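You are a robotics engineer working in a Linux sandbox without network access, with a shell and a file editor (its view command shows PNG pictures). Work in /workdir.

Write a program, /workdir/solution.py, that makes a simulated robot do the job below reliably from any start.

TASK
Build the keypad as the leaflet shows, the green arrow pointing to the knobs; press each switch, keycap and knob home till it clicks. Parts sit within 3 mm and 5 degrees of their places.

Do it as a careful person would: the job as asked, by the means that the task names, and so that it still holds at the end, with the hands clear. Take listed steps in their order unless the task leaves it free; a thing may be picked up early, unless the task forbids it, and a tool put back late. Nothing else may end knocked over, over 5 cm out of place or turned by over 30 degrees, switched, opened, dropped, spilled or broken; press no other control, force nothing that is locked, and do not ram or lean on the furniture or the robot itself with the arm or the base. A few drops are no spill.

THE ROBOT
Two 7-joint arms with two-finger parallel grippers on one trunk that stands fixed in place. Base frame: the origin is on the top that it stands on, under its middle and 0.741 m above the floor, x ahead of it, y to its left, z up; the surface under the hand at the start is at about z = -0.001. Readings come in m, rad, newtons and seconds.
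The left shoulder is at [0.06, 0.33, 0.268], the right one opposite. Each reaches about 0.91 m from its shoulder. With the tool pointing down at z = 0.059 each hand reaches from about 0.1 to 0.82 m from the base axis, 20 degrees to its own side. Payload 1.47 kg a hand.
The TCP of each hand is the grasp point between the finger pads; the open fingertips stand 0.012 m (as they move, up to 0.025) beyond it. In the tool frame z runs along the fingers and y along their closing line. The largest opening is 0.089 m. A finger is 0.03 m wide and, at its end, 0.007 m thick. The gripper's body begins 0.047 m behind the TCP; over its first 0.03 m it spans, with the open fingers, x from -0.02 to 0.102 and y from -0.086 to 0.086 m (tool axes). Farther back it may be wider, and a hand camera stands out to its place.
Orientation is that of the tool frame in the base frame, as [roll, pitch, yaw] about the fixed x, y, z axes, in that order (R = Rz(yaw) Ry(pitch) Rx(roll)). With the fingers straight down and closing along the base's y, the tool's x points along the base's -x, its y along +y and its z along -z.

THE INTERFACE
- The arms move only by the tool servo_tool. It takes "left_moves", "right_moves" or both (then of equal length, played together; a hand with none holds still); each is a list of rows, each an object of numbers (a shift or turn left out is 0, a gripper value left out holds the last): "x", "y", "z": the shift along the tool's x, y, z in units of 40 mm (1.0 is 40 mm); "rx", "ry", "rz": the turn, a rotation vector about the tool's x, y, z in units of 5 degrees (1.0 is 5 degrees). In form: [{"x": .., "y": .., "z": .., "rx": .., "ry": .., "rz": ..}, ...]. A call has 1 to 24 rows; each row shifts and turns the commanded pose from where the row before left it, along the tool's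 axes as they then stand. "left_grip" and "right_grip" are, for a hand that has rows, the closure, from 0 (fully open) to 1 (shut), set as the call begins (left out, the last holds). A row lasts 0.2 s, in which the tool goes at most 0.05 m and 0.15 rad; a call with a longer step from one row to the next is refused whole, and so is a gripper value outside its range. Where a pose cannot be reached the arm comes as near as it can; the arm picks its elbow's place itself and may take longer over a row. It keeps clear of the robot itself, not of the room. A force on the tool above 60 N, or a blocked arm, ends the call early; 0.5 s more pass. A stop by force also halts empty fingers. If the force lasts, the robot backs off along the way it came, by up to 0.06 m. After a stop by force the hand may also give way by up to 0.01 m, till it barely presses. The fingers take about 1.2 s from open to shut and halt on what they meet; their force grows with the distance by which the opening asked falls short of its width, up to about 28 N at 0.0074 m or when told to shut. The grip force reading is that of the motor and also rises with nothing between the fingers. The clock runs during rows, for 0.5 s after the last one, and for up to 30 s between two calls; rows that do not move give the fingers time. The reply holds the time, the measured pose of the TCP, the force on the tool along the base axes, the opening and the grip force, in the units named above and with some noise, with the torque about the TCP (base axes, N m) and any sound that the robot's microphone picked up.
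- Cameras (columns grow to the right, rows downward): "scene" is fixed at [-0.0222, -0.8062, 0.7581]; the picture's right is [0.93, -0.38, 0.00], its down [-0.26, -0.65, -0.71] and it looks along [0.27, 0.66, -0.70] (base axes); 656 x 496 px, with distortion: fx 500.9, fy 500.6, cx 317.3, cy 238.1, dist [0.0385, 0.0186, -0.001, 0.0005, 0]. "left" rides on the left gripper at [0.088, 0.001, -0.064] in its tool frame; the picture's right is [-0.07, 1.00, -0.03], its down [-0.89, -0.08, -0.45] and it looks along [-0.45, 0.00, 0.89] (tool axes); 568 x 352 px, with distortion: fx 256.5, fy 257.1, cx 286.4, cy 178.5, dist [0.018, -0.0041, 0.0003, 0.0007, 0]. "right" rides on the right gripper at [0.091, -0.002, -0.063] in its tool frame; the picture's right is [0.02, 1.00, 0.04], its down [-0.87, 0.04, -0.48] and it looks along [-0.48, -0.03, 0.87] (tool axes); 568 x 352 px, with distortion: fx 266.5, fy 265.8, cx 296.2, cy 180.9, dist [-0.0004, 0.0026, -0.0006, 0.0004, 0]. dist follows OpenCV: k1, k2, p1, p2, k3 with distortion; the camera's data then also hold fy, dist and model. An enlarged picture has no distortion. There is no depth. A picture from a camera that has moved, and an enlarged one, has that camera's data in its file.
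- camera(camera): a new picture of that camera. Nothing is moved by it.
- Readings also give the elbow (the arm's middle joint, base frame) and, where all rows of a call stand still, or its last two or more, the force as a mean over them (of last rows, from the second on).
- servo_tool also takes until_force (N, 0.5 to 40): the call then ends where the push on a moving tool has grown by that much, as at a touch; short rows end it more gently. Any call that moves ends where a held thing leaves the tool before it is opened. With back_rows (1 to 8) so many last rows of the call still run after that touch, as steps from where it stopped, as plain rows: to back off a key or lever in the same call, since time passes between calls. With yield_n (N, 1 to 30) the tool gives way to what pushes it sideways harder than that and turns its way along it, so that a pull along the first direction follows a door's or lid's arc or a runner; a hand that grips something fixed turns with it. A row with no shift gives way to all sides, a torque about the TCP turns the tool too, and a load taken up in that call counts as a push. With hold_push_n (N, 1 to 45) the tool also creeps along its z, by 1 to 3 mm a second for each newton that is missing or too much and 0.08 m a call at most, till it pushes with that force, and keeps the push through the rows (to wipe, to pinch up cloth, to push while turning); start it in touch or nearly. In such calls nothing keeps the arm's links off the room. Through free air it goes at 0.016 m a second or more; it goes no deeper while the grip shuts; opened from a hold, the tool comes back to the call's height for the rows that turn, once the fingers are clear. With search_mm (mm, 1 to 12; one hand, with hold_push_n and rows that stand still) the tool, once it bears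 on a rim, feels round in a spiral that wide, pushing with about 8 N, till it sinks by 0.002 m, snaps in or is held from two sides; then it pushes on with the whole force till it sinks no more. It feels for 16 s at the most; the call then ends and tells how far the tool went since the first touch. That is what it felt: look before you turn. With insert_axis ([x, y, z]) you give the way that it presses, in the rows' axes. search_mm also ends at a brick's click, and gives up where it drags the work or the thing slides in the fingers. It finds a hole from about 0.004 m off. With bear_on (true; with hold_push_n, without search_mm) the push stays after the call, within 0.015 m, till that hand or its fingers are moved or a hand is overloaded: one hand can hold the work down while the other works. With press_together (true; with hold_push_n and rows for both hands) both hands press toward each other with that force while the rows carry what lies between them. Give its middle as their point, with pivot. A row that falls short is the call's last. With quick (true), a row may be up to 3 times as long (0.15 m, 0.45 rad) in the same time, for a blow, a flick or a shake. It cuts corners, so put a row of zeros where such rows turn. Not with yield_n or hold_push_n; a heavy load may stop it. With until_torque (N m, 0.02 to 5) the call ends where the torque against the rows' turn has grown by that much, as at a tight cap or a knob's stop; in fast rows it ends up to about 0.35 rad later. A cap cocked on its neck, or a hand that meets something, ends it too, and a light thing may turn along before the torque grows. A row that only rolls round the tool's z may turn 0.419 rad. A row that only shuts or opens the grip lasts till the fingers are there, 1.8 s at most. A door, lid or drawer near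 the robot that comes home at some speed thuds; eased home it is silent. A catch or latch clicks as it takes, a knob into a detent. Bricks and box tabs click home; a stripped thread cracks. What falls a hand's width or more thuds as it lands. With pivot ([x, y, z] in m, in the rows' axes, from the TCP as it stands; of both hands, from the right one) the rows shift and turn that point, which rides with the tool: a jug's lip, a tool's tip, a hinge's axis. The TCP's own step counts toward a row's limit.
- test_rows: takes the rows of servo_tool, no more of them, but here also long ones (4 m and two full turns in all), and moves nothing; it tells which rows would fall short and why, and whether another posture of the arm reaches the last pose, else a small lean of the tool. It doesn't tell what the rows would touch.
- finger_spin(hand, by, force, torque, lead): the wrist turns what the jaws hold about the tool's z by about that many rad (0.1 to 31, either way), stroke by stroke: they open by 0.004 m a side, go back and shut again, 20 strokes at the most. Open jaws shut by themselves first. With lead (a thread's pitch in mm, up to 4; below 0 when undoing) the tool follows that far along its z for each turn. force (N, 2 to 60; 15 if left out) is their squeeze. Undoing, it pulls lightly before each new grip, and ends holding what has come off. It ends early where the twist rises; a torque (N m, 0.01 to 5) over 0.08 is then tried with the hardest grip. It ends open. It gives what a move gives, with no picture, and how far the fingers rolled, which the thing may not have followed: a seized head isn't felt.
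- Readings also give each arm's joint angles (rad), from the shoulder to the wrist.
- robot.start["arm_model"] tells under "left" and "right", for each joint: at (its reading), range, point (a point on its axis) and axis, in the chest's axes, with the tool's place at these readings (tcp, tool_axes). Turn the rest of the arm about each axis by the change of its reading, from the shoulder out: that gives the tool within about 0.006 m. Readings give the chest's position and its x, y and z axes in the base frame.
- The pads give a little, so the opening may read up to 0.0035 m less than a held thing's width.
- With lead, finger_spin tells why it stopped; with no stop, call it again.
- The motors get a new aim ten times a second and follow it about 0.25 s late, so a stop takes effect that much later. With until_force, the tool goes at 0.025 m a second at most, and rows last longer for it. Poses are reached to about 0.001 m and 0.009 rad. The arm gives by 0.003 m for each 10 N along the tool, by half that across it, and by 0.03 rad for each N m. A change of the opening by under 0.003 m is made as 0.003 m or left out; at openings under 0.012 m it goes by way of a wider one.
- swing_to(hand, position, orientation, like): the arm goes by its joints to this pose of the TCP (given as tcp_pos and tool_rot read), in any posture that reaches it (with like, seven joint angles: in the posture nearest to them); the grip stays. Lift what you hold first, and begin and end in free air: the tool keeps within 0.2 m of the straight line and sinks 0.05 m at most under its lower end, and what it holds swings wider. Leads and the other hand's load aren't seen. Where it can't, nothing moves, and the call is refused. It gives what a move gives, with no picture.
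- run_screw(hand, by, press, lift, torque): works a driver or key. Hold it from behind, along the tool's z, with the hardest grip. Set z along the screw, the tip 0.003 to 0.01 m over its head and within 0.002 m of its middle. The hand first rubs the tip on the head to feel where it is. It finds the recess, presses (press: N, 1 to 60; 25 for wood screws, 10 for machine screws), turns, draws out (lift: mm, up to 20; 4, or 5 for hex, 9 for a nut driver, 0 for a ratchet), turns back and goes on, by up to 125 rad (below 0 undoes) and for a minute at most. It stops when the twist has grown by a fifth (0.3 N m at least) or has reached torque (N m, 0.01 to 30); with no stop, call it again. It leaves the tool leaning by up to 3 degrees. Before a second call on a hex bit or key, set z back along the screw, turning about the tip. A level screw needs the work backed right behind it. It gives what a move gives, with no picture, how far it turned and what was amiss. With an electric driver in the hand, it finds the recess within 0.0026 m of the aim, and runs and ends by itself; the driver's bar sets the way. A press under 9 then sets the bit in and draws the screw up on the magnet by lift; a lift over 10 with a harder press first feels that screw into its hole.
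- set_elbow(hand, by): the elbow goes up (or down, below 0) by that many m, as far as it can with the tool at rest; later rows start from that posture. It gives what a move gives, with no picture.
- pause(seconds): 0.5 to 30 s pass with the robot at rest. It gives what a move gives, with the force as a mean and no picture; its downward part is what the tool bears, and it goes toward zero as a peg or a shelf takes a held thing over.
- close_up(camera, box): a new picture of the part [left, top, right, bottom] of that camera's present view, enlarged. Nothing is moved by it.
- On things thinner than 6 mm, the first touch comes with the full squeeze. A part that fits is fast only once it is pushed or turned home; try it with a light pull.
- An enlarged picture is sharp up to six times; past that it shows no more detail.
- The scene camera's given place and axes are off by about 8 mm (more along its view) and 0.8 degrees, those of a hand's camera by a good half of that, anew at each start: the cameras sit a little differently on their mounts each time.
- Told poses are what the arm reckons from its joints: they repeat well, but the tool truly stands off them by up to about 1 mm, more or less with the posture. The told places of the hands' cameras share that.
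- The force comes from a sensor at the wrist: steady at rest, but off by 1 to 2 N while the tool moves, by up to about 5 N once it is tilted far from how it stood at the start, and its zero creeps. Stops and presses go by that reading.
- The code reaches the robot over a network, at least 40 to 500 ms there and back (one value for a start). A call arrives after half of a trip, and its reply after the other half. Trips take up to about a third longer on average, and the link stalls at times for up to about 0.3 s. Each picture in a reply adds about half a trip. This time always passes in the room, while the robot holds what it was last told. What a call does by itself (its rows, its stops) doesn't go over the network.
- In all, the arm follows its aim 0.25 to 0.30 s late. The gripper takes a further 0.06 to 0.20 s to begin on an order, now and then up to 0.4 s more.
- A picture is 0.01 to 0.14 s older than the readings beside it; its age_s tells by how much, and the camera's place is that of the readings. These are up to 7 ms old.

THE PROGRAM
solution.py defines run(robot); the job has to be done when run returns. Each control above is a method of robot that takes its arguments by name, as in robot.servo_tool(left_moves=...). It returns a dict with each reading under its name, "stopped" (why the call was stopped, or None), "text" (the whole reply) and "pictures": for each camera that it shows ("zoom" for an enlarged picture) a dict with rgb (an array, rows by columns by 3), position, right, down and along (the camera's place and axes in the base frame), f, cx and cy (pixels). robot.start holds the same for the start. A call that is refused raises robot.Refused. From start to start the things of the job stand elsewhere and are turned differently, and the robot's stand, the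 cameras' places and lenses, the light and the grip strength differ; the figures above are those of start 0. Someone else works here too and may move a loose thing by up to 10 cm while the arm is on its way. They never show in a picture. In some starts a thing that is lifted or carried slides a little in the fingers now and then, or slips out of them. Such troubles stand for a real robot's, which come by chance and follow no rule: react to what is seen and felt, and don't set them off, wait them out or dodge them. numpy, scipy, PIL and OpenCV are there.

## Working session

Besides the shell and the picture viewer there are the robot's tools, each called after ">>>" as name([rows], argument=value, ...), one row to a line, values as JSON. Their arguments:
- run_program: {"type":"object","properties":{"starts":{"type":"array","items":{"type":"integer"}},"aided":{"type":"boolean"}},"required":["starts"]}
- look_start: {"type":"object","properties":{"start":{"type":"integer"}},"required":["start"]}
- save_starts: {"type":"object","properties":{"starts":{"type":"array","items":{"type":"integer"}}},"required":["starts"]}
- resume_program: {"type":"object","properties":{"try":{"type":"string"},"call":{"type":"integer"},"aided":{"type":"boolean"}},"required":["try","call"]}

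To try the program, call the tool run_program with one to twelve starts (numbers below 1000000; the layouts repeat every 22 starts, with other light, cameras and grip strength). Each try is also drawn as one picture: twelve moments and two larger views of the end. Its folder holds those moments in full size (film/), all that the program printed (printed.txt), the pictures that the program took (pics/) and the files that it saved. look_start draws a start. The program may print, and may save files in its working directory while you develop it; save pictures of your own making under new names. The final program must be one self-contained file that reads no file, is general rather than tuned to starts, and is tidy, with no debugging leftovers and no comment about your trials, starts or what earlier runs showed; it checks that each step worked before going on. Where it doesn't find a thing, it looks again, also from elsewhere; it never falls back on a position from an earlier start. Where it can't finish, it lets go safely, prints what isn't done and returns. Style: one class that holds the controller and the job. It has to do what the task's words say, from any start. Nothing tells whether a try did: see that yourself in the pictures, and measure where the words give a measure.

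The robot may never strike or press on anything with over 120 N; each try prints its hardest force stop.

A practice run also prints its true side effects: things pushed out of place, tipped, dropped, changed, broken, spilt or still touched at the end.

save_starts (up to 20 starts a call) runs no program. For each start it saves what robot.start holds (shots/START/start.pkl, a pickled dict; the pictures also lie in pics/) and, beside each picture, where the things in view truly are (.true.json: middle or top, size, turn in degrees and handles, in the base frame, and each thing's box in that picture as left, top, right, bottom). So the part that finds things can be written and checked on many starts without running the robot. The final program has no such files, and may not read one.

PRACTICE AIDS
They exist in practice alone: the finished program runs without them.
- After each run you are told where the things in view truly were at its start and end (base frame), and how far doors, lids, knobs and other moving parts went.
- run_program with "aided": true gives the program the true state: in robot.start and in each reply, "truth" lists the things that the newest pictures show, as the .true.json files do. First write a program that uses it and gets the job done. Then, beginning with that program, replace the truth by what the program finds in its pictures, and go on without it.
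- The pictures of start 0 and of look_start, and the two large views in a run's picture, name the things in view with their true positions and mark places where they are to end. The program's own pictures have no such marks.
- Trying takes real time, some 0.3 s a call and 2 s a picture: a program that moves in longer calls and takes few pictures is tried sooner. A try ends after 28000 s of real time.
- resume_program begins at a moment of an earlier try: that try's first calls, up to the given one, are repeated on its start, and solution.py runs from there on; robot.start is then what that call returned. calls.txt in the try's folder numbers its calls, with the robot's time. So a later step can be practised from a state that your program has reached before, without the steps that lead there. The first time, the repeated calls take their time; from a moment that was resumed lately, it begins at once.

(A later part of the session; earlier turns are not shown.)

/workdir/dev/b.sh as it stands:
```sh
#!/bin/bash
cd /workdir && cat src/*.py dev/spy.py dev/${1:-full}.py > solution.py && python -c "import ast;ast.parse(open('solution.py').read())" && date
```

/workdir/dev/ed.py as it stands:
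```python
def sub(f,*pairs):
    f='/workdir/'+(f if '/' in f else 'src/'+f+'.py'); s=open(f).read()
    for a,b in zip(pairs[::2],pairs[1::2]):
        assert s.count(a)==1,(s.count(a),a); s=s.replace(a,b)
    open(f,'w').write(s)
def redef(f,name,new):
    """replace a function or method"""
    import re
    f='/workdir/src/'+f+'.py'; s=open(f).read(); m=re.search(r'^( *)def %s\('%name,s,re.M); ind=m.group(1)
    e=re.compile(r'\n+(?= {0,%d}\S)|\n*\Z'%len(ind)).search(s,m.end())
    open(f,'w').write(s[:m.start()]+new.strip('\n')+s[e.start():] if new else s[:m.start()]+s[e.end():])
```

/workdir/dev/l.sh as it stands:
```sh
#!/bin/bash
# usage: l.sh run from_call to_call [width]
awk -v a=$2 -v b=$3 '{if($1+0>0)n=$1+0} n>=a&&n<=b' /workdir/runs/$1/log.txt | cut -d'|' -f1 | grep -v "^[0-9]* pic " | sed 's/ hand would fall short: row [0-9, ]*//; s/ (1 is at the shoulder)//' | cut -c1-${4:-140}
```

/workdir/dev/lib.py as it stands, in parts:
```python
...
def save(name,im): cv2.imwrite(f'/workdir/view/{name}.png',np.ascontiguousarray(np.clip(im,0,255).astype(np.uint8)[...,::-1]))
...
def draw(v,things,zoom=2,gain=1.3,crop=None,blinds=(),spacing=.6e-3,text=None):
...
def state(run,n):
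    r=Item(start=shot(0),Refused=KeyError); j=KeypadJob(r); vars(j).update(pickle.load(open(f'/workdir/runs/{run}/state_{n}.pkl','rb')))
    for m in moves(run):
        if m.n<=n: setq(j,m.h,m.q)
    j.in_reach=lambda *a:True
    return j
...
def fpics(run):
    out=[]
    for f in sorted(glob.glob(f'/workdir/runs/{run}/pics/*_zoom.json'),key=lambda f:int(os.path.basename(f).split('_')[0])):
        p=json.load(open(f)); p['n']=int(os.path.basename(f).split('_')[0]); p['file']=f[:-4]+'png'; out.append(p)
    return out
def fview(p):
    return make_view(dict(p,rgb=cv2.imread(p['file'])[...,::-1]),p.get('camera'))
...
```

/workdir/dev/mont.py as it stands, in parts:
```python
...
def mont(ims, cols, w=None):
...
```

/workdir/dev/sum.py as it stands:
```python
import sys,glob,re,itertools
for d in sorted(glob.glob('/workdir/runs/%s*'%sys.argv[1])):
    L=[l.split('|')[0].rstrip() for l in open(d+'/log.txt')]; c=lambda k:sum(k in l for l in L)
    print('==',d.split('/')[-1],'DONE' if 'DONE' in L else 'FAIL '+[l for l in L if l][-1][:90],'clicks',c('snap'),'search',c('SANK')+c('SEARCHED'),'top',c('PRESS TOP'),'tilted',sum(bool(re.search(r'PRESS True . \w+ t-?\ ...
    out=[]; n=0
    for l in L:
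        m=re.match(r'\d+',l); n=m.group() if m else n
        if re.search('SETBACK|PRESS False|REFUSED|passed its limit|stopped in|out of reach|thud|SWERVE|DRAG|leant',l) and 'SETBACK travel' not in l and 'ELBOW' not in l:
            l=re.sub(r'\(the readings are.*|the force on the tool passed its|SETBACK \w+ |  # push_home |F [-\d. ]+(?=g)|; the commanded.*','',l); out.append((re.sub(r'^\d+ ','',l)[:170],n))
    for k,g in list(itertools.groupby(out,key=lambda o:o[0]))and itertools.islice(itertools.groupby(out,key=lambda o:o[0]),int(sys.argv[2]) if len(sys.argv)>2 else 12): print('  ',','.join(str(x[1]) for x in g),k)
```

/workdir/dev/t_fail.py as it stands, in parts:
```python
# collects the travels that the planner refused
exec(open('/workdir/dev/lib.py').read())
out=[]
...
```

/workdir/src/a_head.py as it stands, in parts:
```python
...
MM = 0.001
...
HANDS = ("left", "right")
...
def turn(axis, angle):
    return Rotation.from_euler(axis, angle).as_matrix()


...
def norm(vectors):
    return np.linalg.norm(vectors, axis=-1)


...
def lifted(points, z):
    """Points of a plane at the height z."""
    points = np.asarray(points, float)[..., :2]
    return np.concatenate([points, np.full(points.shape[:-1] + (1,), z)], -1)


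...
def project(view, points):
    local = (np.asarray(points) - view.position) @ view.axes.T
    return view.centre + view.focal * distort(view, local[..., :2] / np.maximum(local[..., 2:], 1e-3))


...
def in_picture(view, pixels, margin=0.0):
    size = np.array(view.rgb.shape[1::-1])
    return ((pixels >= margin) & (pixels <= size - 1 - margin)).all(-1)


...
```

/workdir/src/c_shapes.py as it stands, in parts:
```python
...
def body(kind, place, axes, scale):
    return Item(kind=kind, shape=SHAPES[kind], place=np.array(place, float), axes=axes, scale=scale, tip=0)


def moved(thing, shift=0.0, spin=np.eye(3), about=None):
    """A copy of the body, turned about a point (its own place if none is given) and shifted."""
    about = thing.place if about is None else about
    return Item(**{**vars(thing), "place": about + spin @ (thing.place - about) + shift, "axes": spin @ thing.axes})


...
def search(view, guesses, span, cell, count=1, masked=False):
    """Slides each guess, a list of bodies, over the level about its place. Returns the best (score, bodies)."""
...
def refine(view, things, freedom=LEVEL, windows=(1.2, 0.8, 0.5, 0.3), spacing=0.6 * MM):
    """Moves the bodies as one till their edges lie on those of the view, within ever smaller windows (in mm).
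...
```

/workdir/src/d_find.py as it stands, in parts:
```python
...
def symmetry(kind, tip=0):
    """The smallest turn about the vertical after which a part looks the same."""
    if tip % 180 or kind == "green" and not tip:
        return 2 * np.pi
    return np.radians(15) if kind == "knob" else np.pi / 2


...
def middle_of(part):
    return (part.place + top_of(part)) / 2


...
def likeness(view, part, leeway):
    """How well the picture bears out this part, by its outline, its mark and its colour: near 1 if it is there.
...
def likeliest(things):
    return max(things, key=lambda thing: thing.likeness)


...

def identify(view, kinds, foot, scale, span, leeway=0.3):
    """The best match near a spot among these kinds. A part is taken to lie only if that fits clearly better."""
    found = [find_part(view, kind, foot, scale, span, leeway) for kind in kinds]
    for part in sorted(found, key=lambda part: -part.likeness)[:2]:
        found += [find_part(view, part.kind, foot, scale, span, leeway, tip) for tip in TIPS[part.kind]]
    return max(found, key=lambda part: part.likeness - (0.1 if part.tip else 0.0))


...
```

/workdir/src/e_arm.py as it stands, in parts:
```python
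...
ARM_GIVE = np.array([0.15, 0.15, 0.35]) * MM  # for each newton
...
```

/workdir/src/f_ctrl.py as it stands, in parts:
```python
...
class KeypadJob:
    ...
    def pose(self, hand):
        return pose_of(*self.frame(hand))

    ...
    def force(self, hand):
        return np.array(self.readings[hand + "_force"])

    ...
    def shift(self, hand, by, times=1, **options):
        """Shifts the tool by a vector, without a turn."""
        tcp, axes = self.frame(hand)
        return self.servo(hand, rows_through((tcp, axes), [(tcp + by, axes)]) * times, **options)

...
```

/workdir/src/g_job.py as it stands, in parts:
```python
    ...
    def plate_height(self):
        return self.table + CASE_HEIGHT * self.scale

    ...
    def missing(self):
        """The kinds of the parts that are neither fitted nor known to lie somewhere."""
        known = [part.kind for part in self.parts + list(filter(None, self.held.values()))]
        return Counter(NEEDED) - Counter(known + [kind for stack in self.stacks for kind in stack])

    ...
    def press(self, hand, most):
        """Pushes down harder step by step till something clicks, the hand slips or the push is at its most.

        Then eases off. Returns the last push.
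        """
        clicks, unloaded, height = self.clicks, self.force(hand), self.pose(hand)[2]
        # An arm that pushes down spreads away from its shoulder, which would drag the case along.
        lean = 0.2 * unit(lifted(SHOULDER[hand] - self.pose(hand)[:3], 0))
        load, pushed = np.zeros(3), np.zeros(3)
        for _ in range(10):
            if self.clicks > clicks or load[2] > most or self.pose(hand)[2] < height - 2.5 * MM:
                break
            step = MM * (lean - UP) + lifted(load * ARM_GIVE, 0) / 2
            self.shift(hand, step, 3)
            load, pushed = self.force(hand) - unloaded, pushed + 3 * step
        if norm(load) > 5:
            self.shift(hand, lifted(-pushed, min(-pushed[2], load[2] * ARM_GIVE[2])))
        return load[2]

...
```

View /workdir/view/a.png

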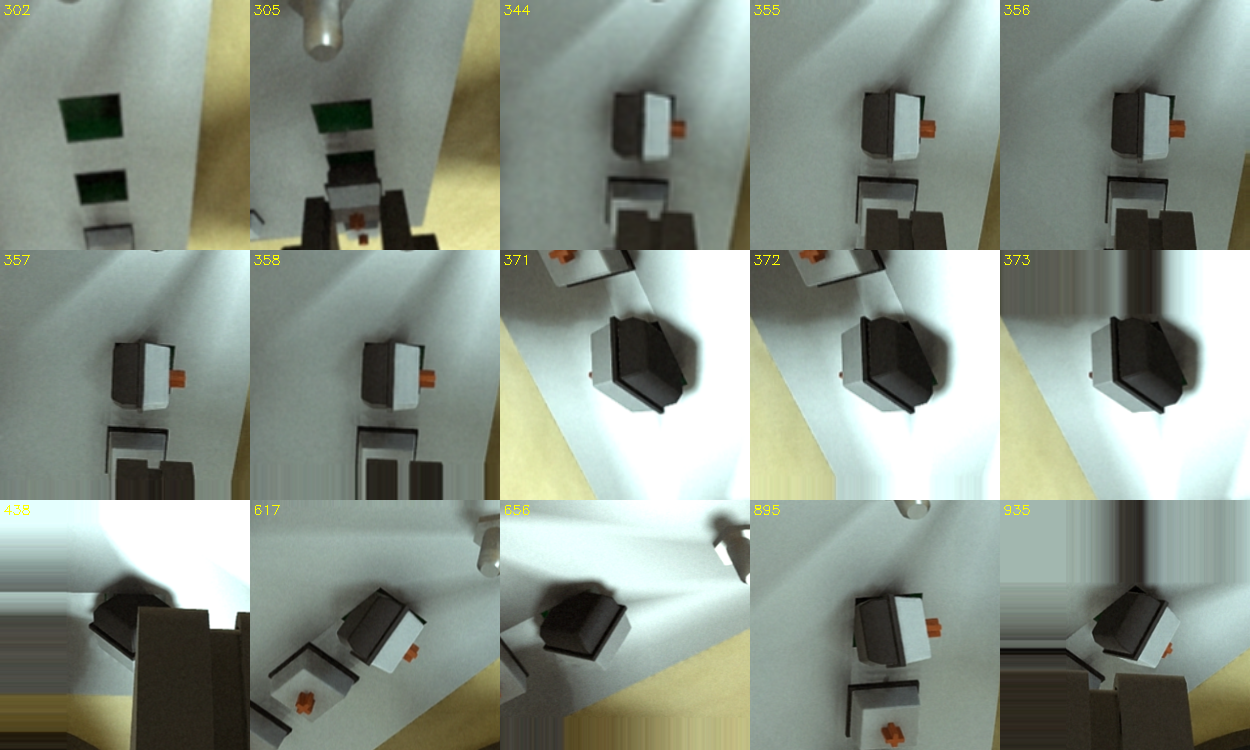

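```bash
cd /workdir; dev/b.sh full; cat dev/sab2.py dev/sabfull.py; ls dev
```

```text
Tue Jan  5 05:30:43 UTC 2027
# saboteur: drops parts over the case (or the tray of layout 5) to practise the recovery
_ins=KeypadJob.insert
def insert(j,h,seat):
    rng=vars(j).setdefault('_rng',np.random.default_rng(int(abs(j.case.place[0])*1e7)))
    todo=vars(j).setdefault('_todo',{int(rng.integers(0,4)),int(rng.integers(4,7)),int(rng.integers(7,11)),int(rng.integers(11,14)),int(rng.integers(14,16))})
    k=sum(len(s)-1 for s in j.stacks)
    if k in todo:
        todo.discard(k)
        at=in_room(j.case,(*rng.uniform(-.8,.8,2)*CASE_HALF,0))
        if norm(j.leaflet.origin[:2]-(.5,.0))<.12 and norm(j.case.place[:2]-(.232,-.102))<.02: at=np.array([.207,.08,0])+rng.uniform(-.01,.01,3)
        ps=np.array([j.above(pose_at(at,0,y,j.pose(h)[4])) for y in j.pose(h)[3]+np.arange(8)*np.pi/4])
        if any(j.travel(h,p) for p in j.best_first(h,ps)[:3]):
            log('SABOTAGE',j.held[h].kind,_p(j.pose(h))); j.held[h]=None; j.trace=j.pose(h)[:3]+rng.uniform(-.03,.03,3)
            j.set_opening(h,.05); j.set_opening(h,0.0)
            log('SETBACK sab dropped'); e=RuntimeError('sab'); e.told=1; raise e
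    return _ins(j,h,seat)
KeypadJob.insert=insert
def run(robot):
    r=Spy(robot); j=r.job=KeypadJob(r)
    try: j.work(); log('DONE' if all(k in j.stacks[s] for s,k in j.steps()) else 'GAVE UP')
    except Exception: log('FAILED',traceback.format_exc())
# saboteur: drops parts on purpose to practise the recovery
def drop(j,h,tilt,z=None):
    p=j.pose(h); p[4]=np.radians(tilt); p=j.above(p)
    if z: p[2]+=z
    if np.isfinite(j.pose_costs(h,p[None])[0]) and j.in_reach(h,[j.pose(h),p]): j.move(h,p)
    log('SABOTAGE',j.held[h].kind,_p(j.pose(h))); j.held[h]=None; j.trace=j.pose(h)[:3]
    j.set_opening(h,.04); p[4]=0; j.move(h,j.above(p),opening=0.0,rest=2)
_rg=KeypadJob.righting_grasps
def prelude(j):
    rng=np.random.default_rng(int(abs(j.case.place[0])*1e7))
    j.persist(j.tidy_up)
    for kind,inv in (('switch',0),(rng.choice(COLOURS),1),('knob',1),('switch',1)):
        h=j.persist(lambda:j.fetch(j.candidates(kind))); drop(j,h,rng.uniform(45,70),-.02)
        if inv:
            while j.missing(): j.seek_parts()
            f=[p for p in j.parts if p.tip]
            if f:
                KeypadJob.righting_grasps=staticmethod(lambda p:_rg(moved(p,spin=turn('z',np.pi),about=middle_of(p))))
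                try: log('SABOTAGE invert'); j.put_down(j.fetch(f))
                except RuntimeError as e: log('sabotage failed',e)
                KeypadJob.righting_grasps=staticmethod(_rg)
        j.persist(j.tidy_up); log('SABOTAGE mended',j.robot.n)
_tidy=KeypadJob.fit
def fit(j,*a):
    if not vars(j).get('_pre'): j._pre=1; prelude(j)
    return _tidy(j,*a)
KeypadJob.fit=fit
def run(robot):
    r=Spy(robot); j=r.job=KeypadJob(r)
    try: j.work(); log('DONE' if all(k in j.stacks[s] for s,k in j.steps()) else 'GAVE UP')
    except Exception: log('FAILED',traceback.format_exc())
arm_old.py
b.sh
ba0.py
base.py
bound.pkl
cal009.pkl
cap.py
caps0.npy
caps1.npy
coll.py
coll2.py
collect.py
ed.py
full.py
ik.pkl
l.sh
leaflets.pkl
lg.sh
lib.py
like.pkl
lint.py
mont.py
phys.py
roam.py
sab.py
sab2.py
sabfull.py
spy.py
stick.py
sum.py
sum.sh
t1.py
t_cal.py
t_case.py
t_coll.py
t_coll2.py
t_drop.py
t_fail.py
t_fit.py
t_fit2.py
t_hand.py
t_id.py
t_ik.py
t_ik2.py
t_lens.py
t_like.py
t_look.py
t_plan.py
t_post.py
t_seat.py
t_shape.py
t_sim.py
```

>>> run_program(starts=[4407,4401])

```text
start 4407: the program ran to its end; ended at 835 s after 544 calls; force stops 0; side effects: none; picture: runs/031_start4407/film.png
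truly, at the start (base frame, m): keypad case middle [0.136, 0.03, 0.013], turned -65.0 degrees; key switch middle [0.041, 0.16, 0.003], turned -33.0 degrees; black keycap middle [0.332, -0.323, 0.002], turned 3.0 degrees; key switch middle [0.096, 0.205, 0.003], turned 32.0 degrees; green keycap middle [0.328, -0.379, 0.002], turned 122.0 degrees; key switch middle [0.214, 0.094, 0.003], turned -80.0 degrees; purple keycap middle [0.339, -0.247, 0.002], turned 119.0 degrees; key switch middle [0.138, 0.369, 0.003], turned 121.0 degrees; yellow keycap middle [0.271, 0.045, 0.002], turned 69.0 degrees; key switch middle [0.328, 0.109, 0.003], turned -87.0 degrees; blue keycap middle [0.254, -0.042, 0.002], turned -165.0 degrees; key switch middle [0.363, 0.287, 0.003], turned 71.0 degrees; white keycap middle [0.278, -0.075, 0.002], turned 65.0 degrees; key switch middle [0.226, 0.381, 0.003], turned -45.0 degrees; red keycap middle [0.244, -0.101, 0.002], turned -76.0 degrees; brass knob middle [0.277, -0.158, 0.003], turned -17.0 degrees
truly, at the end (base frame, m): keypad case middle [0.133, 0.03, 0.013], turned -65.0 degrees; black keycap middle [0.133, 0.082, 0.031], turned 25.0 degrees; green keycap middle [0.144, 0.059, 0.031], turned -65.0 degrees; purple keycap middle [0.154, 0.036, 0.031], turned 114.0 degrees; key switch middle [0.118, 0.005, 0.021], turned 25.0 degrees; yellow keycap middle [0.087, 0.075, 0.031], turned 24.0 degrees; key switch middle [0.087, 0.075, 0.021], turned -155.0 degrees; blue keycap middle [0.097, 0.052, 0.031], turned -155.0 degrees; key switch middle [0.154, 0.036, 0.021], turned 24.0 degrees; white keycap middle [0.108, 0.029, 0.031], turned 24.0 degrees; red keycap middle [0.118, 0.005, 0.031], turned -66.0 degrees; brass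 knob middle [0.176, -0.011, 0.029], turned -24.0 degrees; brass knob middle [0.135, -0.03, 0.029], turned -95.0 degrees; leaflet middle [0.521, -0.035, 0.132], turned -77.0 degrees
The keypad is built.

start 4401: the program ran to its end; ended at 958 s after 626 calls; force stops 0; side effects: none; picture: runs/031_start4401/film.png
truly, at the start (base frame, m): keypad case middle [0.219, 0.15, 0.009], turned -104.0 degrees; key switch middle [0.335, 0.132, -0.001], turned -3.0 degrees; purple keycap middle [0.37, -0.002, -0.002], turned -34.0 degrees; key switch middle [0.433, 0.214, -0.001], turned 137.0 degrees; green keycap middle [0.205, 0.022, -0.002], turned -2.0 degrees; key switch middle [0.499, 0.332, -0.001], turned -55.0 degrees; black keycap middle [0.396, -0.194, -0.002], turned -4.0 degrees; key switch middle [0.253, 0.337, -0.001], turned -89.0 degrees; yellow keycap middle [0.295, -0.002, -0.002], turned 130.0 degrees; key switch middle [0.307, 0.235, -0.001], turned 10.0 degrees; white keycap middle [0.529, -0.193, -0.002], turned 174.0 degrees; key switch middle [0.39, 0.219, -0.001], turned -112.0 degrees; red keycap middle [0.375, -0.123, -0.002], turned 175.0 degrees; key switch middle [0.36, 0.052, -0.001], turned -78.0 degrees; blue keycap middle [0.174, -0.185, -0.002], turned 142.0 degrees; brass knob middle [0.27, -0.107, -0.001], turned -160.0 degrees
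truly, at the end (base frame, m): keypad case middle [0.23, 0.18, 0.009], turned -106.0 degrees; key switch middle [0.257, 0.195, 0.017], turned -106.0 degrees; purple keycap middle [0.264, 0.22, 0.027], turned -15.0 degrees; key switch middle [0.264, 0.22, 0.017], turned 164.0 degrees; green keycap middle [0.257, 0.195, 0.027], turned -106.0 degrees; key switch middle [0.203, 0.171, 0.017], turned -16.0 degrees; black keycap middle [0.25, 0.171, 0.027], turned -16.0 degrees; key switch middle [0.224, 0.244, 0.017], turned -105.0 degrees; yellow keycap middle [0.224, 0.244, 0.027], turned -105.0 degrees; key switch middle [0.21, 0.195, 0.017], turned 74.0 degrees; white keycap middle [0.217, 0.22, 0.027], turned 165.0 degrees; key switch middle [0.25, 0.171, 0.017], turned -106.0 degrees; red keycap middle [0.21, 0.195, 0.027], turned 164.0 degrees; key switch middle [0.217, 0.22, 0.017], turned -106.0 degrees; blue keycap middle [0.203, 0.171, 0.027], turned 161.0 degrees; brass knob middle [0.192, 0.133, 0.025], turned -164.0 degrees
The keypad is built.
```

```bash
cd /workdir; python dev/sum.py 031 14; grep -n "fit_case" runs/031_start4401/log.txt | awk '{print $1,$5,$6,$9}' | awk 'NR==1{px=substr($2,2);py=$3} {x=substr($2,2); d=sqrt((x-px)^2+($3-py)^2); if(d>4) print; px=x; py=$3}' | head -20
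```

```text
== 031_start4401 DONE clicks 16 search 2 top 7 tilted 1 unreach 1 thud 0
   357 pick/rise r t556 [294.0 -0.6 62.9 39.7 0.0] g0.0 stopped in row 5 (right hand): the held thing left the tool
   357 a part slipped out of the right hand
   417 PRESS False r yellow t1 0.3 0.4 9.4 > 2.3 0.7 2.7 SEARCHED push6 NOCLICK > 3.2 0.5 1.2
== 031_start4407 DONE clicks 16 search 1 top 2 tilted 2 unreach 0 thud 0
   281 the switch did not go in
   351   # move SWERVE right 268 0.42 0.69 -1.99 2.64 0.77 0.99 1.5 -0.81 -0.41 -0.78 2.68 -0.39 0.8 2.4
5: [661.6 206.8 180.0
7: [631.2 -70.9 -86.3
8: [635.2 -63.9 92.3
9: [691.0 131.5 -90.5
10: [706.8 152.5 86.3
15: [398.1 332.8 81.9
16: [417.8 313.3 -98.3
17: [222.0 149.1 -104.4
18: [187.6 168.9 74.6
25: [229.3 152.7 -104.5
26: [229.7 157.4 75.4
27: [237.2 182.7 75.6
28: [235.5 176.8 -104.4
33: [216.1 158.3 -104.4
36: [224.3 157.4 -104.4
39: [226.6 149.5 -104.4
42: [223.8 143.9 -104.4
45: [213.9 143.4 -104.4
48: [210.3 149.7 -104.4
52: [216.7 150.1 -104.3
```

```bash
cd /workdir; python - <<'EOF'
import re,numpy as np
n=0;p=None
for l in open('runs/031_start4401/log.txt'):
    m=re.match(r'(\d+) ',l); n=int(m[1]) if m else n
    m=re.search(r'fit_case plate \[(.*?)\] yaw (\S+).*like (\S+)',l)
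    if m and n>70 and float(m[3])>.6:
        q=np.array(m[1].split(),float)
        if p is not None and np.linalg.norm((q-p[1])[:2])>2: print(p[0],'->',n,p[1],q,m[2])
        p=n,q
EOF
dev/l.sh 031_start4401 400 432 170
```

```text
207 -> 225 [218.9 151.4  14.3] [220.4 149.   14. ] -104.2
259 -> 283 [221.2 151.1  14.5] [222.4 154.7  14.7] -103.7
298 -> 322 [223.  156.5  14.5] [224.4 159.4  14.5] -103.3
426 -> 438 [225.5 162.7  14.6] [226.1 164.9  14.3] -103.9
438 -> 464 [226.1 164.9  14.3] [226.4 168.1  14.5] -104.2
518 -> 543 [227.6 173.3  14.6] [228.3 176.   14.7] -105.2
557 -> 580 [228.7 176.9  14.7] [229.2 179.5  14.6] -105.6
400 pick/rise r t631 [426.3 -115.0 62.7 -101.8 -0.2] F 0.3 0.0 -0.2 g17.6 
402 insert/travel r t635 [133.4 15.1 67.5 -2.7 -0.2] F -0.1 -0.1 -0.4 g17.6 
403 insert/travel r t638 [214.8 224.3 61.9 77.0 -0.2] F 0.2 -0.1 -0.2 g17.6 
  # find_held yellow d[-0.7 0.1 -0.0] r[0.2 0.5 -0.1] like 0.97
  # fit_case plate [225.4 162.4 14.4] yaw -102.9 like 0.70 seen 10
406 line_up/feel r t642 [215.8 226.4 30.2 77.0 -0.2] F 0.4 -0.1 -0.1 g17.6 
  # find_held yellow d[0.9 -0.7 -0.5] r[0.4 -2.7 0.4] like 0.90
  # fit_case plate [225.2 162.5 13.9] yaw -102.9 like 0.65 seen 7
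409 push_home/shift r t645 [215.4 226.2 23.6 77.0 -0.2] F 0.3 0.0 0.2 g17.6 TOUCH 
410 insert/push_home r t662 [216.1 228.8 23.5 76.1 -0.1] F -1.4 0.3 6.6 g17.6 went: [0.0002, 0.0013, 0.0] 
411 push_home/shift r t663 [216.0 228.5 23.5 77.2 0.2] F -1.1 1.7 3.4 g17.6 
412 press/shift r t664 [216.0 228.4 23.4 77.2 0.4] F -1.3 1.1 7.9 g17.6 
413 press/shift r t666 [216.0 228.5 23.3 77.2 0.6] F -1.3 0.1 12.5 g17.6 
414 press/shift r t667 [216.0 228.7 23.2 77.2 0.8] F -1.3 -0.6 16.8 g17.6 
415 press/shift r t669 [216.2 228.8 22.5 77.2 1.0] F -1.4 -0.3 19.3 g17.6 
416 press/shift r t670 [216.1 229.1 21.9 77.2 1.2] F -1.4 -0.8 21.7 g17.6 
417 press/shift r t671 [216.4 229.3 22.0 77.1 0.6] F -1.9 -3.0 15.0 g17.6 
  # push_home PRESS False r yellow t1 0.3 0.4 9.4 > 2.3 0.7 2.7 SEARCHED push6 NOCLICK > 3.2 0.5 1.2
418 insert/draw_out r t673 [216.7 227.7 22.1 76.8 -0.5] F 0.1 2.2 2.4 g17.6 
  # find_held yellow d[-0.7 0.3 -0.9] r[0.3 -0.8 -0.2] like 0.97
  # fit_case plate [225.5 164.3 14.4] yaw -103.3 like 0.64 seen 8
421 line_up/feel r t675 [217.3 226.4 25.4 76.7 -0.9] F 0.2 0.1 -0.2 g17.6 
  # find_held yellow d[0.4 0.0 -0.3] r[0.3 -0.7 -0.3] like 0.98
  # fit_case plate [225.9 162.5 14.3] yaw -103.2 like 0.64 seen 8
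424 line_up/feel r t678 [217.2 226.7 29.2 76.8 -0.4] F 0.0 -0.1 -0.2 g17.6 
  # find_held yellow d[0.5 -0.0 -0.0] r[0.4 -1.2 -0.3] like 0.98
  # fit_case plate [225.5 162.7 14.6] yaw -103.6 like 0.63 seen 7
427 push_home/shift r t681 [217.2 227.4 22.3 76.8 -0.4] F 0.2 -0.1 0.7 g17.6 TOUCH 
428 press/shift r t682 [217.0 227.3 22.2 76.7 -0.1] F 0.4 -0.1 4.5 g17.6 
429 press/shift r t684 [217.1 227.7 22.1 76.7 0.1] F 0.2 -1.4 8.8 g17.6 
430 press/shift r t685 [217.2 227.8 22.0 76.7 0.2] F -0.1 -3.1 13.9 g17.6 
431 press/shift r t687 [217.2 227.8 22.0 76.7 0.4] F -0.3 -4.1 18.3 g17.6 
432 press/shift r t688 [217.3 227.9 21.8 76.8 0.7] F -0.6 -1.9 21.6 g17.6 
```

```bash
cd /workdir; dev/l.sh 031_start4401 432 456 150; echo ...; dev/l.sh 031_start4401 515 535 150
```

```text
432 press/shift r t688 [217.3 227.9 21.8 76.8 0.7] F -0.6 -1.9 21.6 g17.6 
433 press/shift r t689 [217.6 228.8 21.6 76.7 0.0] F -0.3 -3.0 11.2 g17.6 
  # push_home PRESS True r yellow t-0 -0.1 -0.1 8.4 > 0.6 0.0 1.5 push6 NOCLICK > 2.0 -0.1 0.8
434 let_go/set_opening r t691 [217.5 228.6 21.7 76.7 0.0] F 0.0 -0.2 0.0 g23.1 
435 let_go/rise r t692 [217.3 227.1 54.9 76.7 0.0] F 0.1 0.0 -0.1 g23.1 
437 hover_at_best/travel r t695 [216.6 227.1 62.5 76.7 0.0] F 0.3 0.0 -0.4 g0.0 
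  # fit_case plate [226.1 164.9 14.3] yaw -103.9 like 0.65 seen 8
  # find_part yellow [217.2 228.3 20.2] yaw 76.6 like 0.99
440 press_top/feel r t699 [217.6 229.0 35.0 76.3 -0.2] F 0.2 -0.1 0.5 g0.0 TOUCH 
441 press/shift r t700 [217.7 229.1 34.9 76.3 0.0] F 0.0 -0.9 4.7 g0.0 
442 press/shift r t702 [217.7 229.2 34.8 76.2 0.1] F 0.0 -2.1 9.0 g0.0 
443 press/shift r t703 [217.6 229.2 34.7 76.2 0.3] F -0.5 -3.6 13.5 g0.0 
444 press/shift r t704 [217.6 229.4 34.6 76.2 0.5] F -0.3 -3.2 15.9 g0.0 
445 press/shift r t706 [217.8 229.4 34.5 76.3 0.8] F -1.0 -2.7 20.8 g0.0 
446 press/shift r t707 [217.7 229.4 34.6 76.2 0.9] F 0.3 -2.6 23.3 g0.0 
447 press/shift r t709 [217.8 229.4 34.6 76.3 1.1] F -0.9 -3.1 27.7 g0.0 
448 press/shift r t710 [217.9 229.4 34.5 76.3 1.3] F -1.1 -4.4 32.4 g0.0 
449 press/shift r t711 [217.7 229.3 34.3 76.3 1.6] F -0.8 -3.9 35.7 g0.0 
450 press/shift r t713 [218.1 229.1 33.1 76.3 1.7] F -0.7 -3.1 38.2 g0.0 heard: snap 
451 press/shift r t714 [219.6 234.3 33.4 76.2 0.7] F -0.5 -4.4 23.4 g0.0 
PRESS TOP True 11
452 press_top/rise r t716 [217.5 228.8 46.6 76.3 -0.2] F 0.2 0.0 0.0 g0.0 
454 build/get_clear r t717 [217.5 229.1 63.6 76.3 -0.2] F 0.3 0.1 0.0 g0.0 
STEP 4 white n 454 cpu 58
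456 fetch/travel r t721 [528.8 -193.1 60.4 84.4 0.1] F 0.0 0.2 0.0 g26.0 
...
515 let_go/rise r t807 [206.8 187.9 56.2 75.1 -0.2] F -0.1 0.0 -0.2 g23.1 
517 hover_at_best/travel r t809 [206.6 187.0 62.5 75.1 0.3] F 0.1 0.1 -0.2 g0.0 
  # fit_case plate [227.6 173.3 14.6] yaw -104.9 like 0.74 seen 12
  # find_part red [207.0 188.4 20.7] yaw 75.1 like 0.99
520 press_top/feel r t813 [207.7 188.8 35.0 75.6 0.2] F 0.1 -0.1 0.7 g0.0 TOUCH 
521 press/shift r t814 [207.6 188.6 34.9 75.6 0.4] F 0.0 -0.4 4.7 g0.0 
522 press/shift r t816 [207.7 189.0 34.7 75.6 0.4] F -0.8 -3.2 10.6 g0.0 
523 press/shift r t817 [207.8 188.9 34.6 75.6 0.5] F -1.4 -2.3 14.3 g0.0 
524 press/shift r t818 [207.7 188.9 34.5 75.6 0.6] F -0.9 -3.7 19.3 g0.0 
525 press/shift r t820 [207.6 188.9 34.5 75.6 0.8] F -0.6 -4.0 22.1 g0.0 
526 press/shift r t821 [207.6 188.8 34.5 75.6 1.1] F -1.4 -2.7 25.6 g0.0 
527 press/shift r t823 [207.5 188.9 34.3 75.6 1.2] F -0.6 -4.1 30.4 g0.0 
528 press/shift r t824 [207.7 188.5 33.6 75.7 1.3] F -1.3 -4.5 33.9 g0.0 heard: snap 
529 press/shift r t825 [208.9 191.7 33.4 75.6 0.5] F -0.6 -3.8 18.0 g0.0 
PRESS TOP True 9
530 press_top/rise r t827 [208.0 188.7 51.4 75.6 0.0] F 0.2 -0.2 0.1 g0.0 
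532 build/get_clear r t828 [207.8 188.8 62.5 75.6 0.0] F 0.0 0.1 -0.1 g0.0 
STEP 6 blue n 532 cpu 61
534 fetch/travel r t832 [167.3 -192.4 68.1 52.3 -19.9] F 0.2 0.0 0.2 g26.0 
  # find_part blue [173.2 -185.2 -9.4] yaw 52.0 like 0.98
  # find_part blue [178.3 -178.5 0.3] yaw -127.7 tip 101 like 0.55
  # find_part blue [174.9 -184.2 4.0] yaw 52.5 tip 180 like 0.51
```

```bash
cd /workdir; cat > /tmp/t.py <<'EOF'
import re,glob,numpy as np
np.set_printoptions(suppress=True,linewidth=200,precision=1)
top=[];grip=[]
for f in sorted(glob.glob('runs/02[689]*/log.txt')+glob.glob('runs/031*/log.txt')):
    R=[]
    for l in open(f):
        m=re.match(r'(\d+) (\S+) ([lr]) t\d+ \[(.*?)\] F (\S+) (\S+) (\S+) g(\S+)',l)
        if m: R.append((m[2],np.array(m[4].split(),float),np.array([m[5],m[6],m[7]],float),float(m[8])))
    i=0
    while i<len(R)-4:
        if R[i][0]=='press/shift':
            k=i
            while R[k][0]=='press/shift': k+=1
            n=k-i-1; s=R[i-1]; e=R[k-2]; z=R[k-1]
            load=e[2][2]-s[2][2]
            if n>=1 and z[2][2]<e[2][2]+.5 and load>5:
                sink=s[1][2]-e[1][2]; ease=min(3*n,load*.35)
                slide=np.linalg.norm((z[1]-e[1])[:2])
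                if R[k][0]=='press_top/rise' and R[k+1][0]=='build/get_clear': top.append((n,load,sink,3*n-ease-(s[1][2]-z[1][2]),R[k+1][1][2]-R[k][1][2],z[2][2],slide))
                elif R[k][0]=='let_go/set_opening': grip.append((n,load,sink,3*n-ease-sink,z[1][2]-R[k][1][2],z[2][2],slide,s[2][2]))
            i=k
        i+=1
top=np.array(top);grip=np.array(grip)
print('top: n load sink predicted-residual residual Fafter slide',len(top)); print(top[::4]); print('res err',np.percentile(top[:,4]-top[:,3],[0,5,50,95,100]))
print('grip: n load sink residual drop-on-open Fafter slide F0',len(grip)); print(grip[::25]); print(np.percentile(grip,[0,5,50,95,100],axis=0))
EOF
python /tmp/t.py
```

```text
top: n load sink predicted-residual residual Fafter slide 80
[[ 9.  39.2  1.3 12.1 14.1 21.   1.3]
 [ 6.  21.   1.5  9.  10.2 15.3  0.1]
 [ 6.  27.7  1.5  6.8  6.3 16.6  0. ]
 [ 8.  34.3  1.9 10.5 10.8 20.7  2.4]
 [10.  37.6  2.  15.  16.4 26.7  2.7]
 [ 7.  39.7  1.5  5.8  6.8 16.8  0.2]
 [ 7.  34.2  1.8  7.5  7.9 18.7  0. ]
 [ 7.  36.3  1.7  6.8  6.8 17.9  0.3]
 [ 5.  24.9  1.7  4.8  5.2 13.4  0.1]
 [ 8.  39.3  1.9  8.9  9.  21.6  0.1]
 [ 8.  41.1  1.3  8.4  9.6 22.4  0.4]
 [ 8.  36.5  1.8  9.6  9.9 21.3  0.4]
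 [ 5.  24.2  1.4  5.3  4.9 10.   0.1]
 [ 8.  35.6  2.   9.9  9.8 22.1  0.5]
 [ 7.  37.4  1.7  6.5  6.9 18.   0.1]
 [ 7.  40.1  1.9  5.4  5.7 16.8  0.4]
 [ 5.  23.3  2.   5.1  5.  10.5  0.2]
 [ 5.  24.3  1.6  5.2  4.8 10.   0.1]
 [ 9.  36.7  1.5 13.  12.2 27.2  0.4]
 [10.  37.7  1.9 15.2 17.  23.4  5.4]]
res err [-1.6 -0.8  0.3  1.4  2. ]
grip: n load sink residual drop-on-open Fafter slide F0 471
[[ 2.  11.   1.1  1.   1.   3.   0.1  0.8]
 [ 4.  19.5  0.3  4.9  0.  10.3  0.2  0.3]
 [ 4.  20.1  1.5  3.5  0.   7.9  0.  -0.3]
 [ 2.   9.   1.9  0.9  1.2  3.7  0.   1.9]
 [ 2.  11.3  1.1  0.9  0.1  4.5  0.1  1.5]
 [ 3.  18.7  0.1  2.4  0.   5.9  0.1  0.7]
 [ 3.  12.7  1.6  3.   0.1  6.7  0.1  0.4]
 [ 3.  12.9  1.3  3.2  0.1  8.   0.1  0.4]
 [ 2.  12.   1.1  0.7  0.7  2.8  0.1  1. ]
 [ 3.  15.8  1.2  2.3  0.1  5.1  0.1  1. ]
 [ 2.   7.7  1.4  1.9  0.   3.8  0.   0.5]
 [ 2.   8.3  1.3  1.8  0.   6.2  0.1  1.5]
 [ 4.  20.4  0.6  4.3 -0.1 10.   0.1  0.3]
 [ 2.  11.6  1.4  0.5  0.6  2.9  0.1  0.8]
 [ 3.  20.7  0.2  1.6  0.   5.2  0.1  0.7]
 [ 2.   7.7  1.7  1.6  0.   5.1  0.1 -0.2]
 [ 2.   9.8  1.3  1.3  0.1  5.1  0.1  0.9]
 [ 5.  20.2  3.8  4.1  0.1  8.4  0.3  0.2]
 [ 3.  21.7  1.5 -0.1  0.1  1.5  0.2  0.9]]
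[[ 1.   5.1  0.1 -1.2 -1.  -3.8  0.  -0.8]
 [ 2.   7.5  0.2  0.2 -0.1  1.6  0.  -0.2]
 [ 3.  14.8  1.2  1.9  0.   5.5  0.1  0.7]
 [ 5.  21.9  3.2  5.3  1.2 11.1  0.4  1.7]
 [ 6.  25.4  7.   9.8  2.  16.4  1.6  3.9]]
```

```bash
cd /workdir; cat > /tmp/e.py <<'EOF'
exec(open('/workdir/dev/ed.py').read())
sub('g_job',
'''clicks, unloaded, height = self.clicks, self.force(hand), self.pose(hand)[2]''','''clicks, unloaded, start = self.clicks, self.force(hand), self.pose(hand)[:3]''',
'''SHOULDER[hand] - self.pose(hand)[:3], 0))
        load''','''SHOULDER[hand] - start, 0))
        load''',
'''self.pose(hand)[2] < height - 2.5 * MM''','''self.pose(hand)[2] < start[2] - 2.5 * MM''',
'''self.shift(hand, lifted(-pushed, min(-pushed[2], load[2] * ARM_GIVE[2])))''','''self.shift(hand, 0.3 * (self.pose(hand)[:3] - start - pushed), 3)''')
EOF
python /tmp/e.py; ls runs/031_start4407/ | grep state | tr '\n' ' '; grep STEP runs/031_start4407/log.txt | head -9
cat > /tmp/t.py <<'EOF'
exec(open('/workdir/dev/lib.py').read())
n=[int(l.split()[4]) for l in open('runs/031_start4407/log.txt') if l.startswith('STEP 6 switch')][0]
j=state('031_start4407',n); j.parts=[p for p in j.parts if p.kind!='switch']; j.held=dict.fromkeys(HANDS)
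j.case=moved(j.case,np.array([.136,.029,0])-lifted(j.case.place,0)); T=np.array([.121,.004,.022]); j.trace=T
print(j.case.place,j.missing())
ims=[]
for p in fpics('030_start4407'):
    if p['n']<340: continue
    v=fview(p); u=project(v,T); d=v.focal[0]/norm(T-v.position)*1e-3
    if not(in_picture(v,u,40) and d>2.2): continue
    if ims and norm(v.position-lastpos)<.001: continue
    lastpos=v.position
    v.rgb=(v.rgb/j.white).astype('f4'); v.told=v
    f=identify(v,['switch'],lifted(T,j.plate_height()),j.scale,.012)
    t='%d tip%d %.2f'%(p['n'],f.tip,f.likeness); print(t,round(d,1),middle_of(f)*1000,v.position*1000)
    ims.append(cv2.resize(draw(v,[f],crop=int(d*2*45),text=None),(160,160))); cv2.putText(ims[-1],t,(2,12),0,.4,(255,255,0),1)
save('a',mont(ims[:32],8))
EOF
python /tmp/t.py
```

```text
state_165.pkl state_186.pkl state_206.pkl state_223.pkl state_245.pkl state_267.pkl state_281.pkl state_305.pkl state_326.pkl state_348.pkl state_371.pkl state_400.pkl state_420.pkl state_442.pkl state_465.pkl state_501.pkl state_68.pkl STEP 0 switch n 68 cpu 16
STEP 1 switch n 165 cpu 61
STEP 2 switch n 186 cpu 63
STEP 3 switch n 206 cpu 65
STEP 4 switch n 223 cpu 66
STEP 5 switch n 245 cpu 68
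STEP 6 switch n 267 cpu 70
STEP 6 switch n 281 cpu 71
STEP 0 black n 305 cpu 77
[0.136 0.029 0.019] Counter({'switch': 1})
355 tip90 0.56 3.8 [115.467   2.41   26.065] [162.  -78.7 151.1]
371 tip90 0.45 3.2 [129.538   6.975  26.065] [245.2 119.1 279.1]
397 tip90 0.49 3.4 [117.735   6.057  26.065] [  52.5 -139.4  280.5]
438 tip139 0.44 4.2 [125.872   5.411  25.87 ] [349.2  97.  280.6]
617 tip90 0.51 4.1 [118.375   2.352  26.065] [ 327.  -156.3  281. ]
640 tip139 0.41 3.4 [128.023   7.837  25.87 ] [280.5  92.5 280.3]
656 tip90 0.46 4.9 [129.168  14.078  26.065] [358.9  59.6 280.8]
684 tip139 0.46 3.1 [120.394   4.153  25.87 ] [ 417.6 -277.8  280.6]
883 tip0 0.31 3.7 [117.655  -2.925  26.626] [ 14.9 -69.4 279.8]
895 tip139 0.49 4.2 [119.34    3.173  25.87 ] [ 289.  -168.1  278.1]
917 tip139 0.43 3.9 [130.07    2.228  25.87 ] [403.  -32.  280.1]
```

View /workdir/view/a.png

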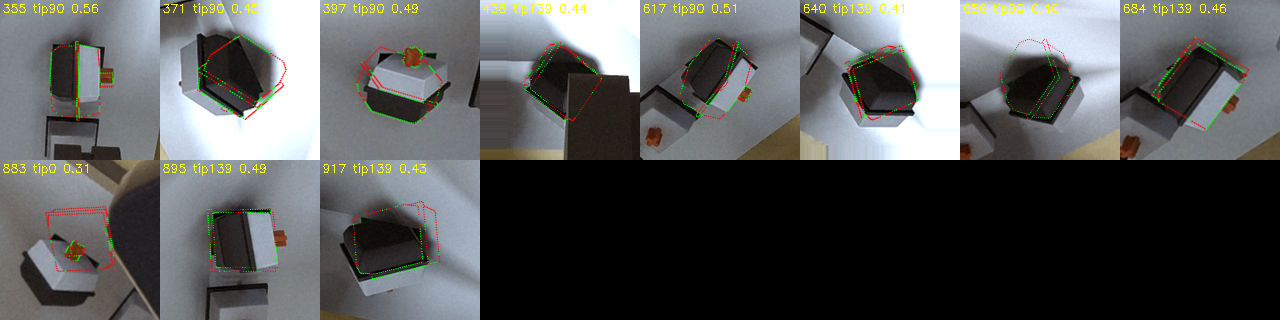

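```bash
cd /workdir; cat > /tmp/e.py <<'EOF'
exec(open('/workdir/dev/ed.py').read())
sub('d_find',
'''def identify(view''','''def find_askew(view, kind, middle, scale, leeway):
    """The best match for a part that leans at any angle near a point, as in a socket or on other parts."""
    freedom = np.diag([5 * MM] * 3 + [0.3] * 3)
    found = []
    for tip, roll in itertools.product(range(10, 180, 20), np.arange(0, symmetry(kind) - 0.01, np.pi / 8)):
        guesses = [body(kind, middle, turn("ZYZ", (yaw, np.radians(tip), roll)), scale)
                   for yaw in np.arange(24) * np.pi / 12]
        best = search(view, [[moved(one, middle - middle_of(one))] for one in guesses], 9 * MM, 0.8 * MM, masked=True)
        part = refine(view, best[0][1], freedom, (1.5, 1.2, 0.8, 0.8, 0.5, 0.3))[0]
        part.tip = np.degrees(np.arccos(part.axes[2, 2]))
        part.likeness = likeness(view, part, leeway)
        found.append(part)
    return likeliest(found)


def identify(view''')
EOF
python /tmp/e.py; sed -i 's/^    t=.%d tip%d.*/    t0=time.time(); f=find_askew(v,"switch",middle_of(f),j.scale,.3); t="%d tip%d %.2f"%(p["n"],f.tip,f.likeness); print(t,round(d,1),middle_of(f)*1000,f.axes[:,2],round(time.time()-t0,1))/' /tmp/t.py; python /tmp/t.py; python dev/sum.py 025 0; python dev/sum.py 022 0 | head
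```

```text
[0.136 0.029 0.019] Counter({'switch': 1})
355 tip88 0.85 3.8 [116.249   1.031  25.603] [-0.893 -0.45   0.03 ] 1.9
371 tip86 0.71 3.2 [122.118   5.639  23.726] [-0.887 -0.456  0.068] 1.8
397 tip88 0.83 3.4 [117.86    9.11   23.717] [-0.888 -0.458  0.031] 1.9
438 tip171 0.57 4.2 [124.805   3.178  22.121] [ 0.134  0.05  -0.99 ] 1.9
617 tip148 0.62 4.1 [125.859  -1.828  30.806] [-0.348  0.394 -0.851] 1.9
640 tip86 0.61 3.4 [122.078   2.907  23.666] [-0.89  -0.45   0.069] 1.9
656 tip123 0.58 4.9 [118.348  15.219  18.491] [-0.831  0.074 -0.551] 2.0
684 tip139 0.55 3.1 [121.981   2.982  28.25 ] [-0.31   0.566 -0.763] 2.0
883 tip87 0.78 3.7 [127.999   2.838  22.814] [-0.887 -0.46   0.044] 1.9
895 tip87 0.78 4.2 [118.016   1.303  27.681] [-0.885 -0.464  0.049] 2.0
917 tip90 0.64 3.9 [117.104   3.826  21.268] [-0.851 -0.525 -0.012] 2.0
== 025_start110 DONE clicks 16 search 4 top 0 tilted 5 unreach 5 thud 0
== 025_start27 FAIL GAVE UP clicks 13 search 0 top 1 tilted 1 unreach 2 thud 0
== 025_start28 FAIL GAVE UP clicks 14 search 1 top 0 tilted 0 unreach 0 thud 0
== 025_start30 DONE clicks 16 search 4 top 3 tilted 0 unreach 3 thud 0
== 025_start38 DONE clicks 16 search 1 top 7 tilted 2 unreach 1 thud 0
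== 025_start65 FAIL GAVE UP clicks 3 search 5 top 0 tilted 0 unreach 2 thud 0Traceback (most recent call last):
  File "/workdir/dev/sum.py", line 4, in <module>
    print('==',d.split('/')[-1],'DONE' if 'DONE' in L else 'FAIL '+[l for l in L if l][-1][:90],'clicks',c('snap'),'search',c('SANK')+c('SEARCHED'),'top',c('PRESS TOP'),'tilted',sum(bool(re.search(r'PRESS True . \w+ t-?\d\d',l)) for l in L),'unreach',c('travel FAILED'),'thud',c('thud'))
                                                                   ~~~~~~~~~~~~~~~~~~~^^^^
IndexError: list index out of range
```

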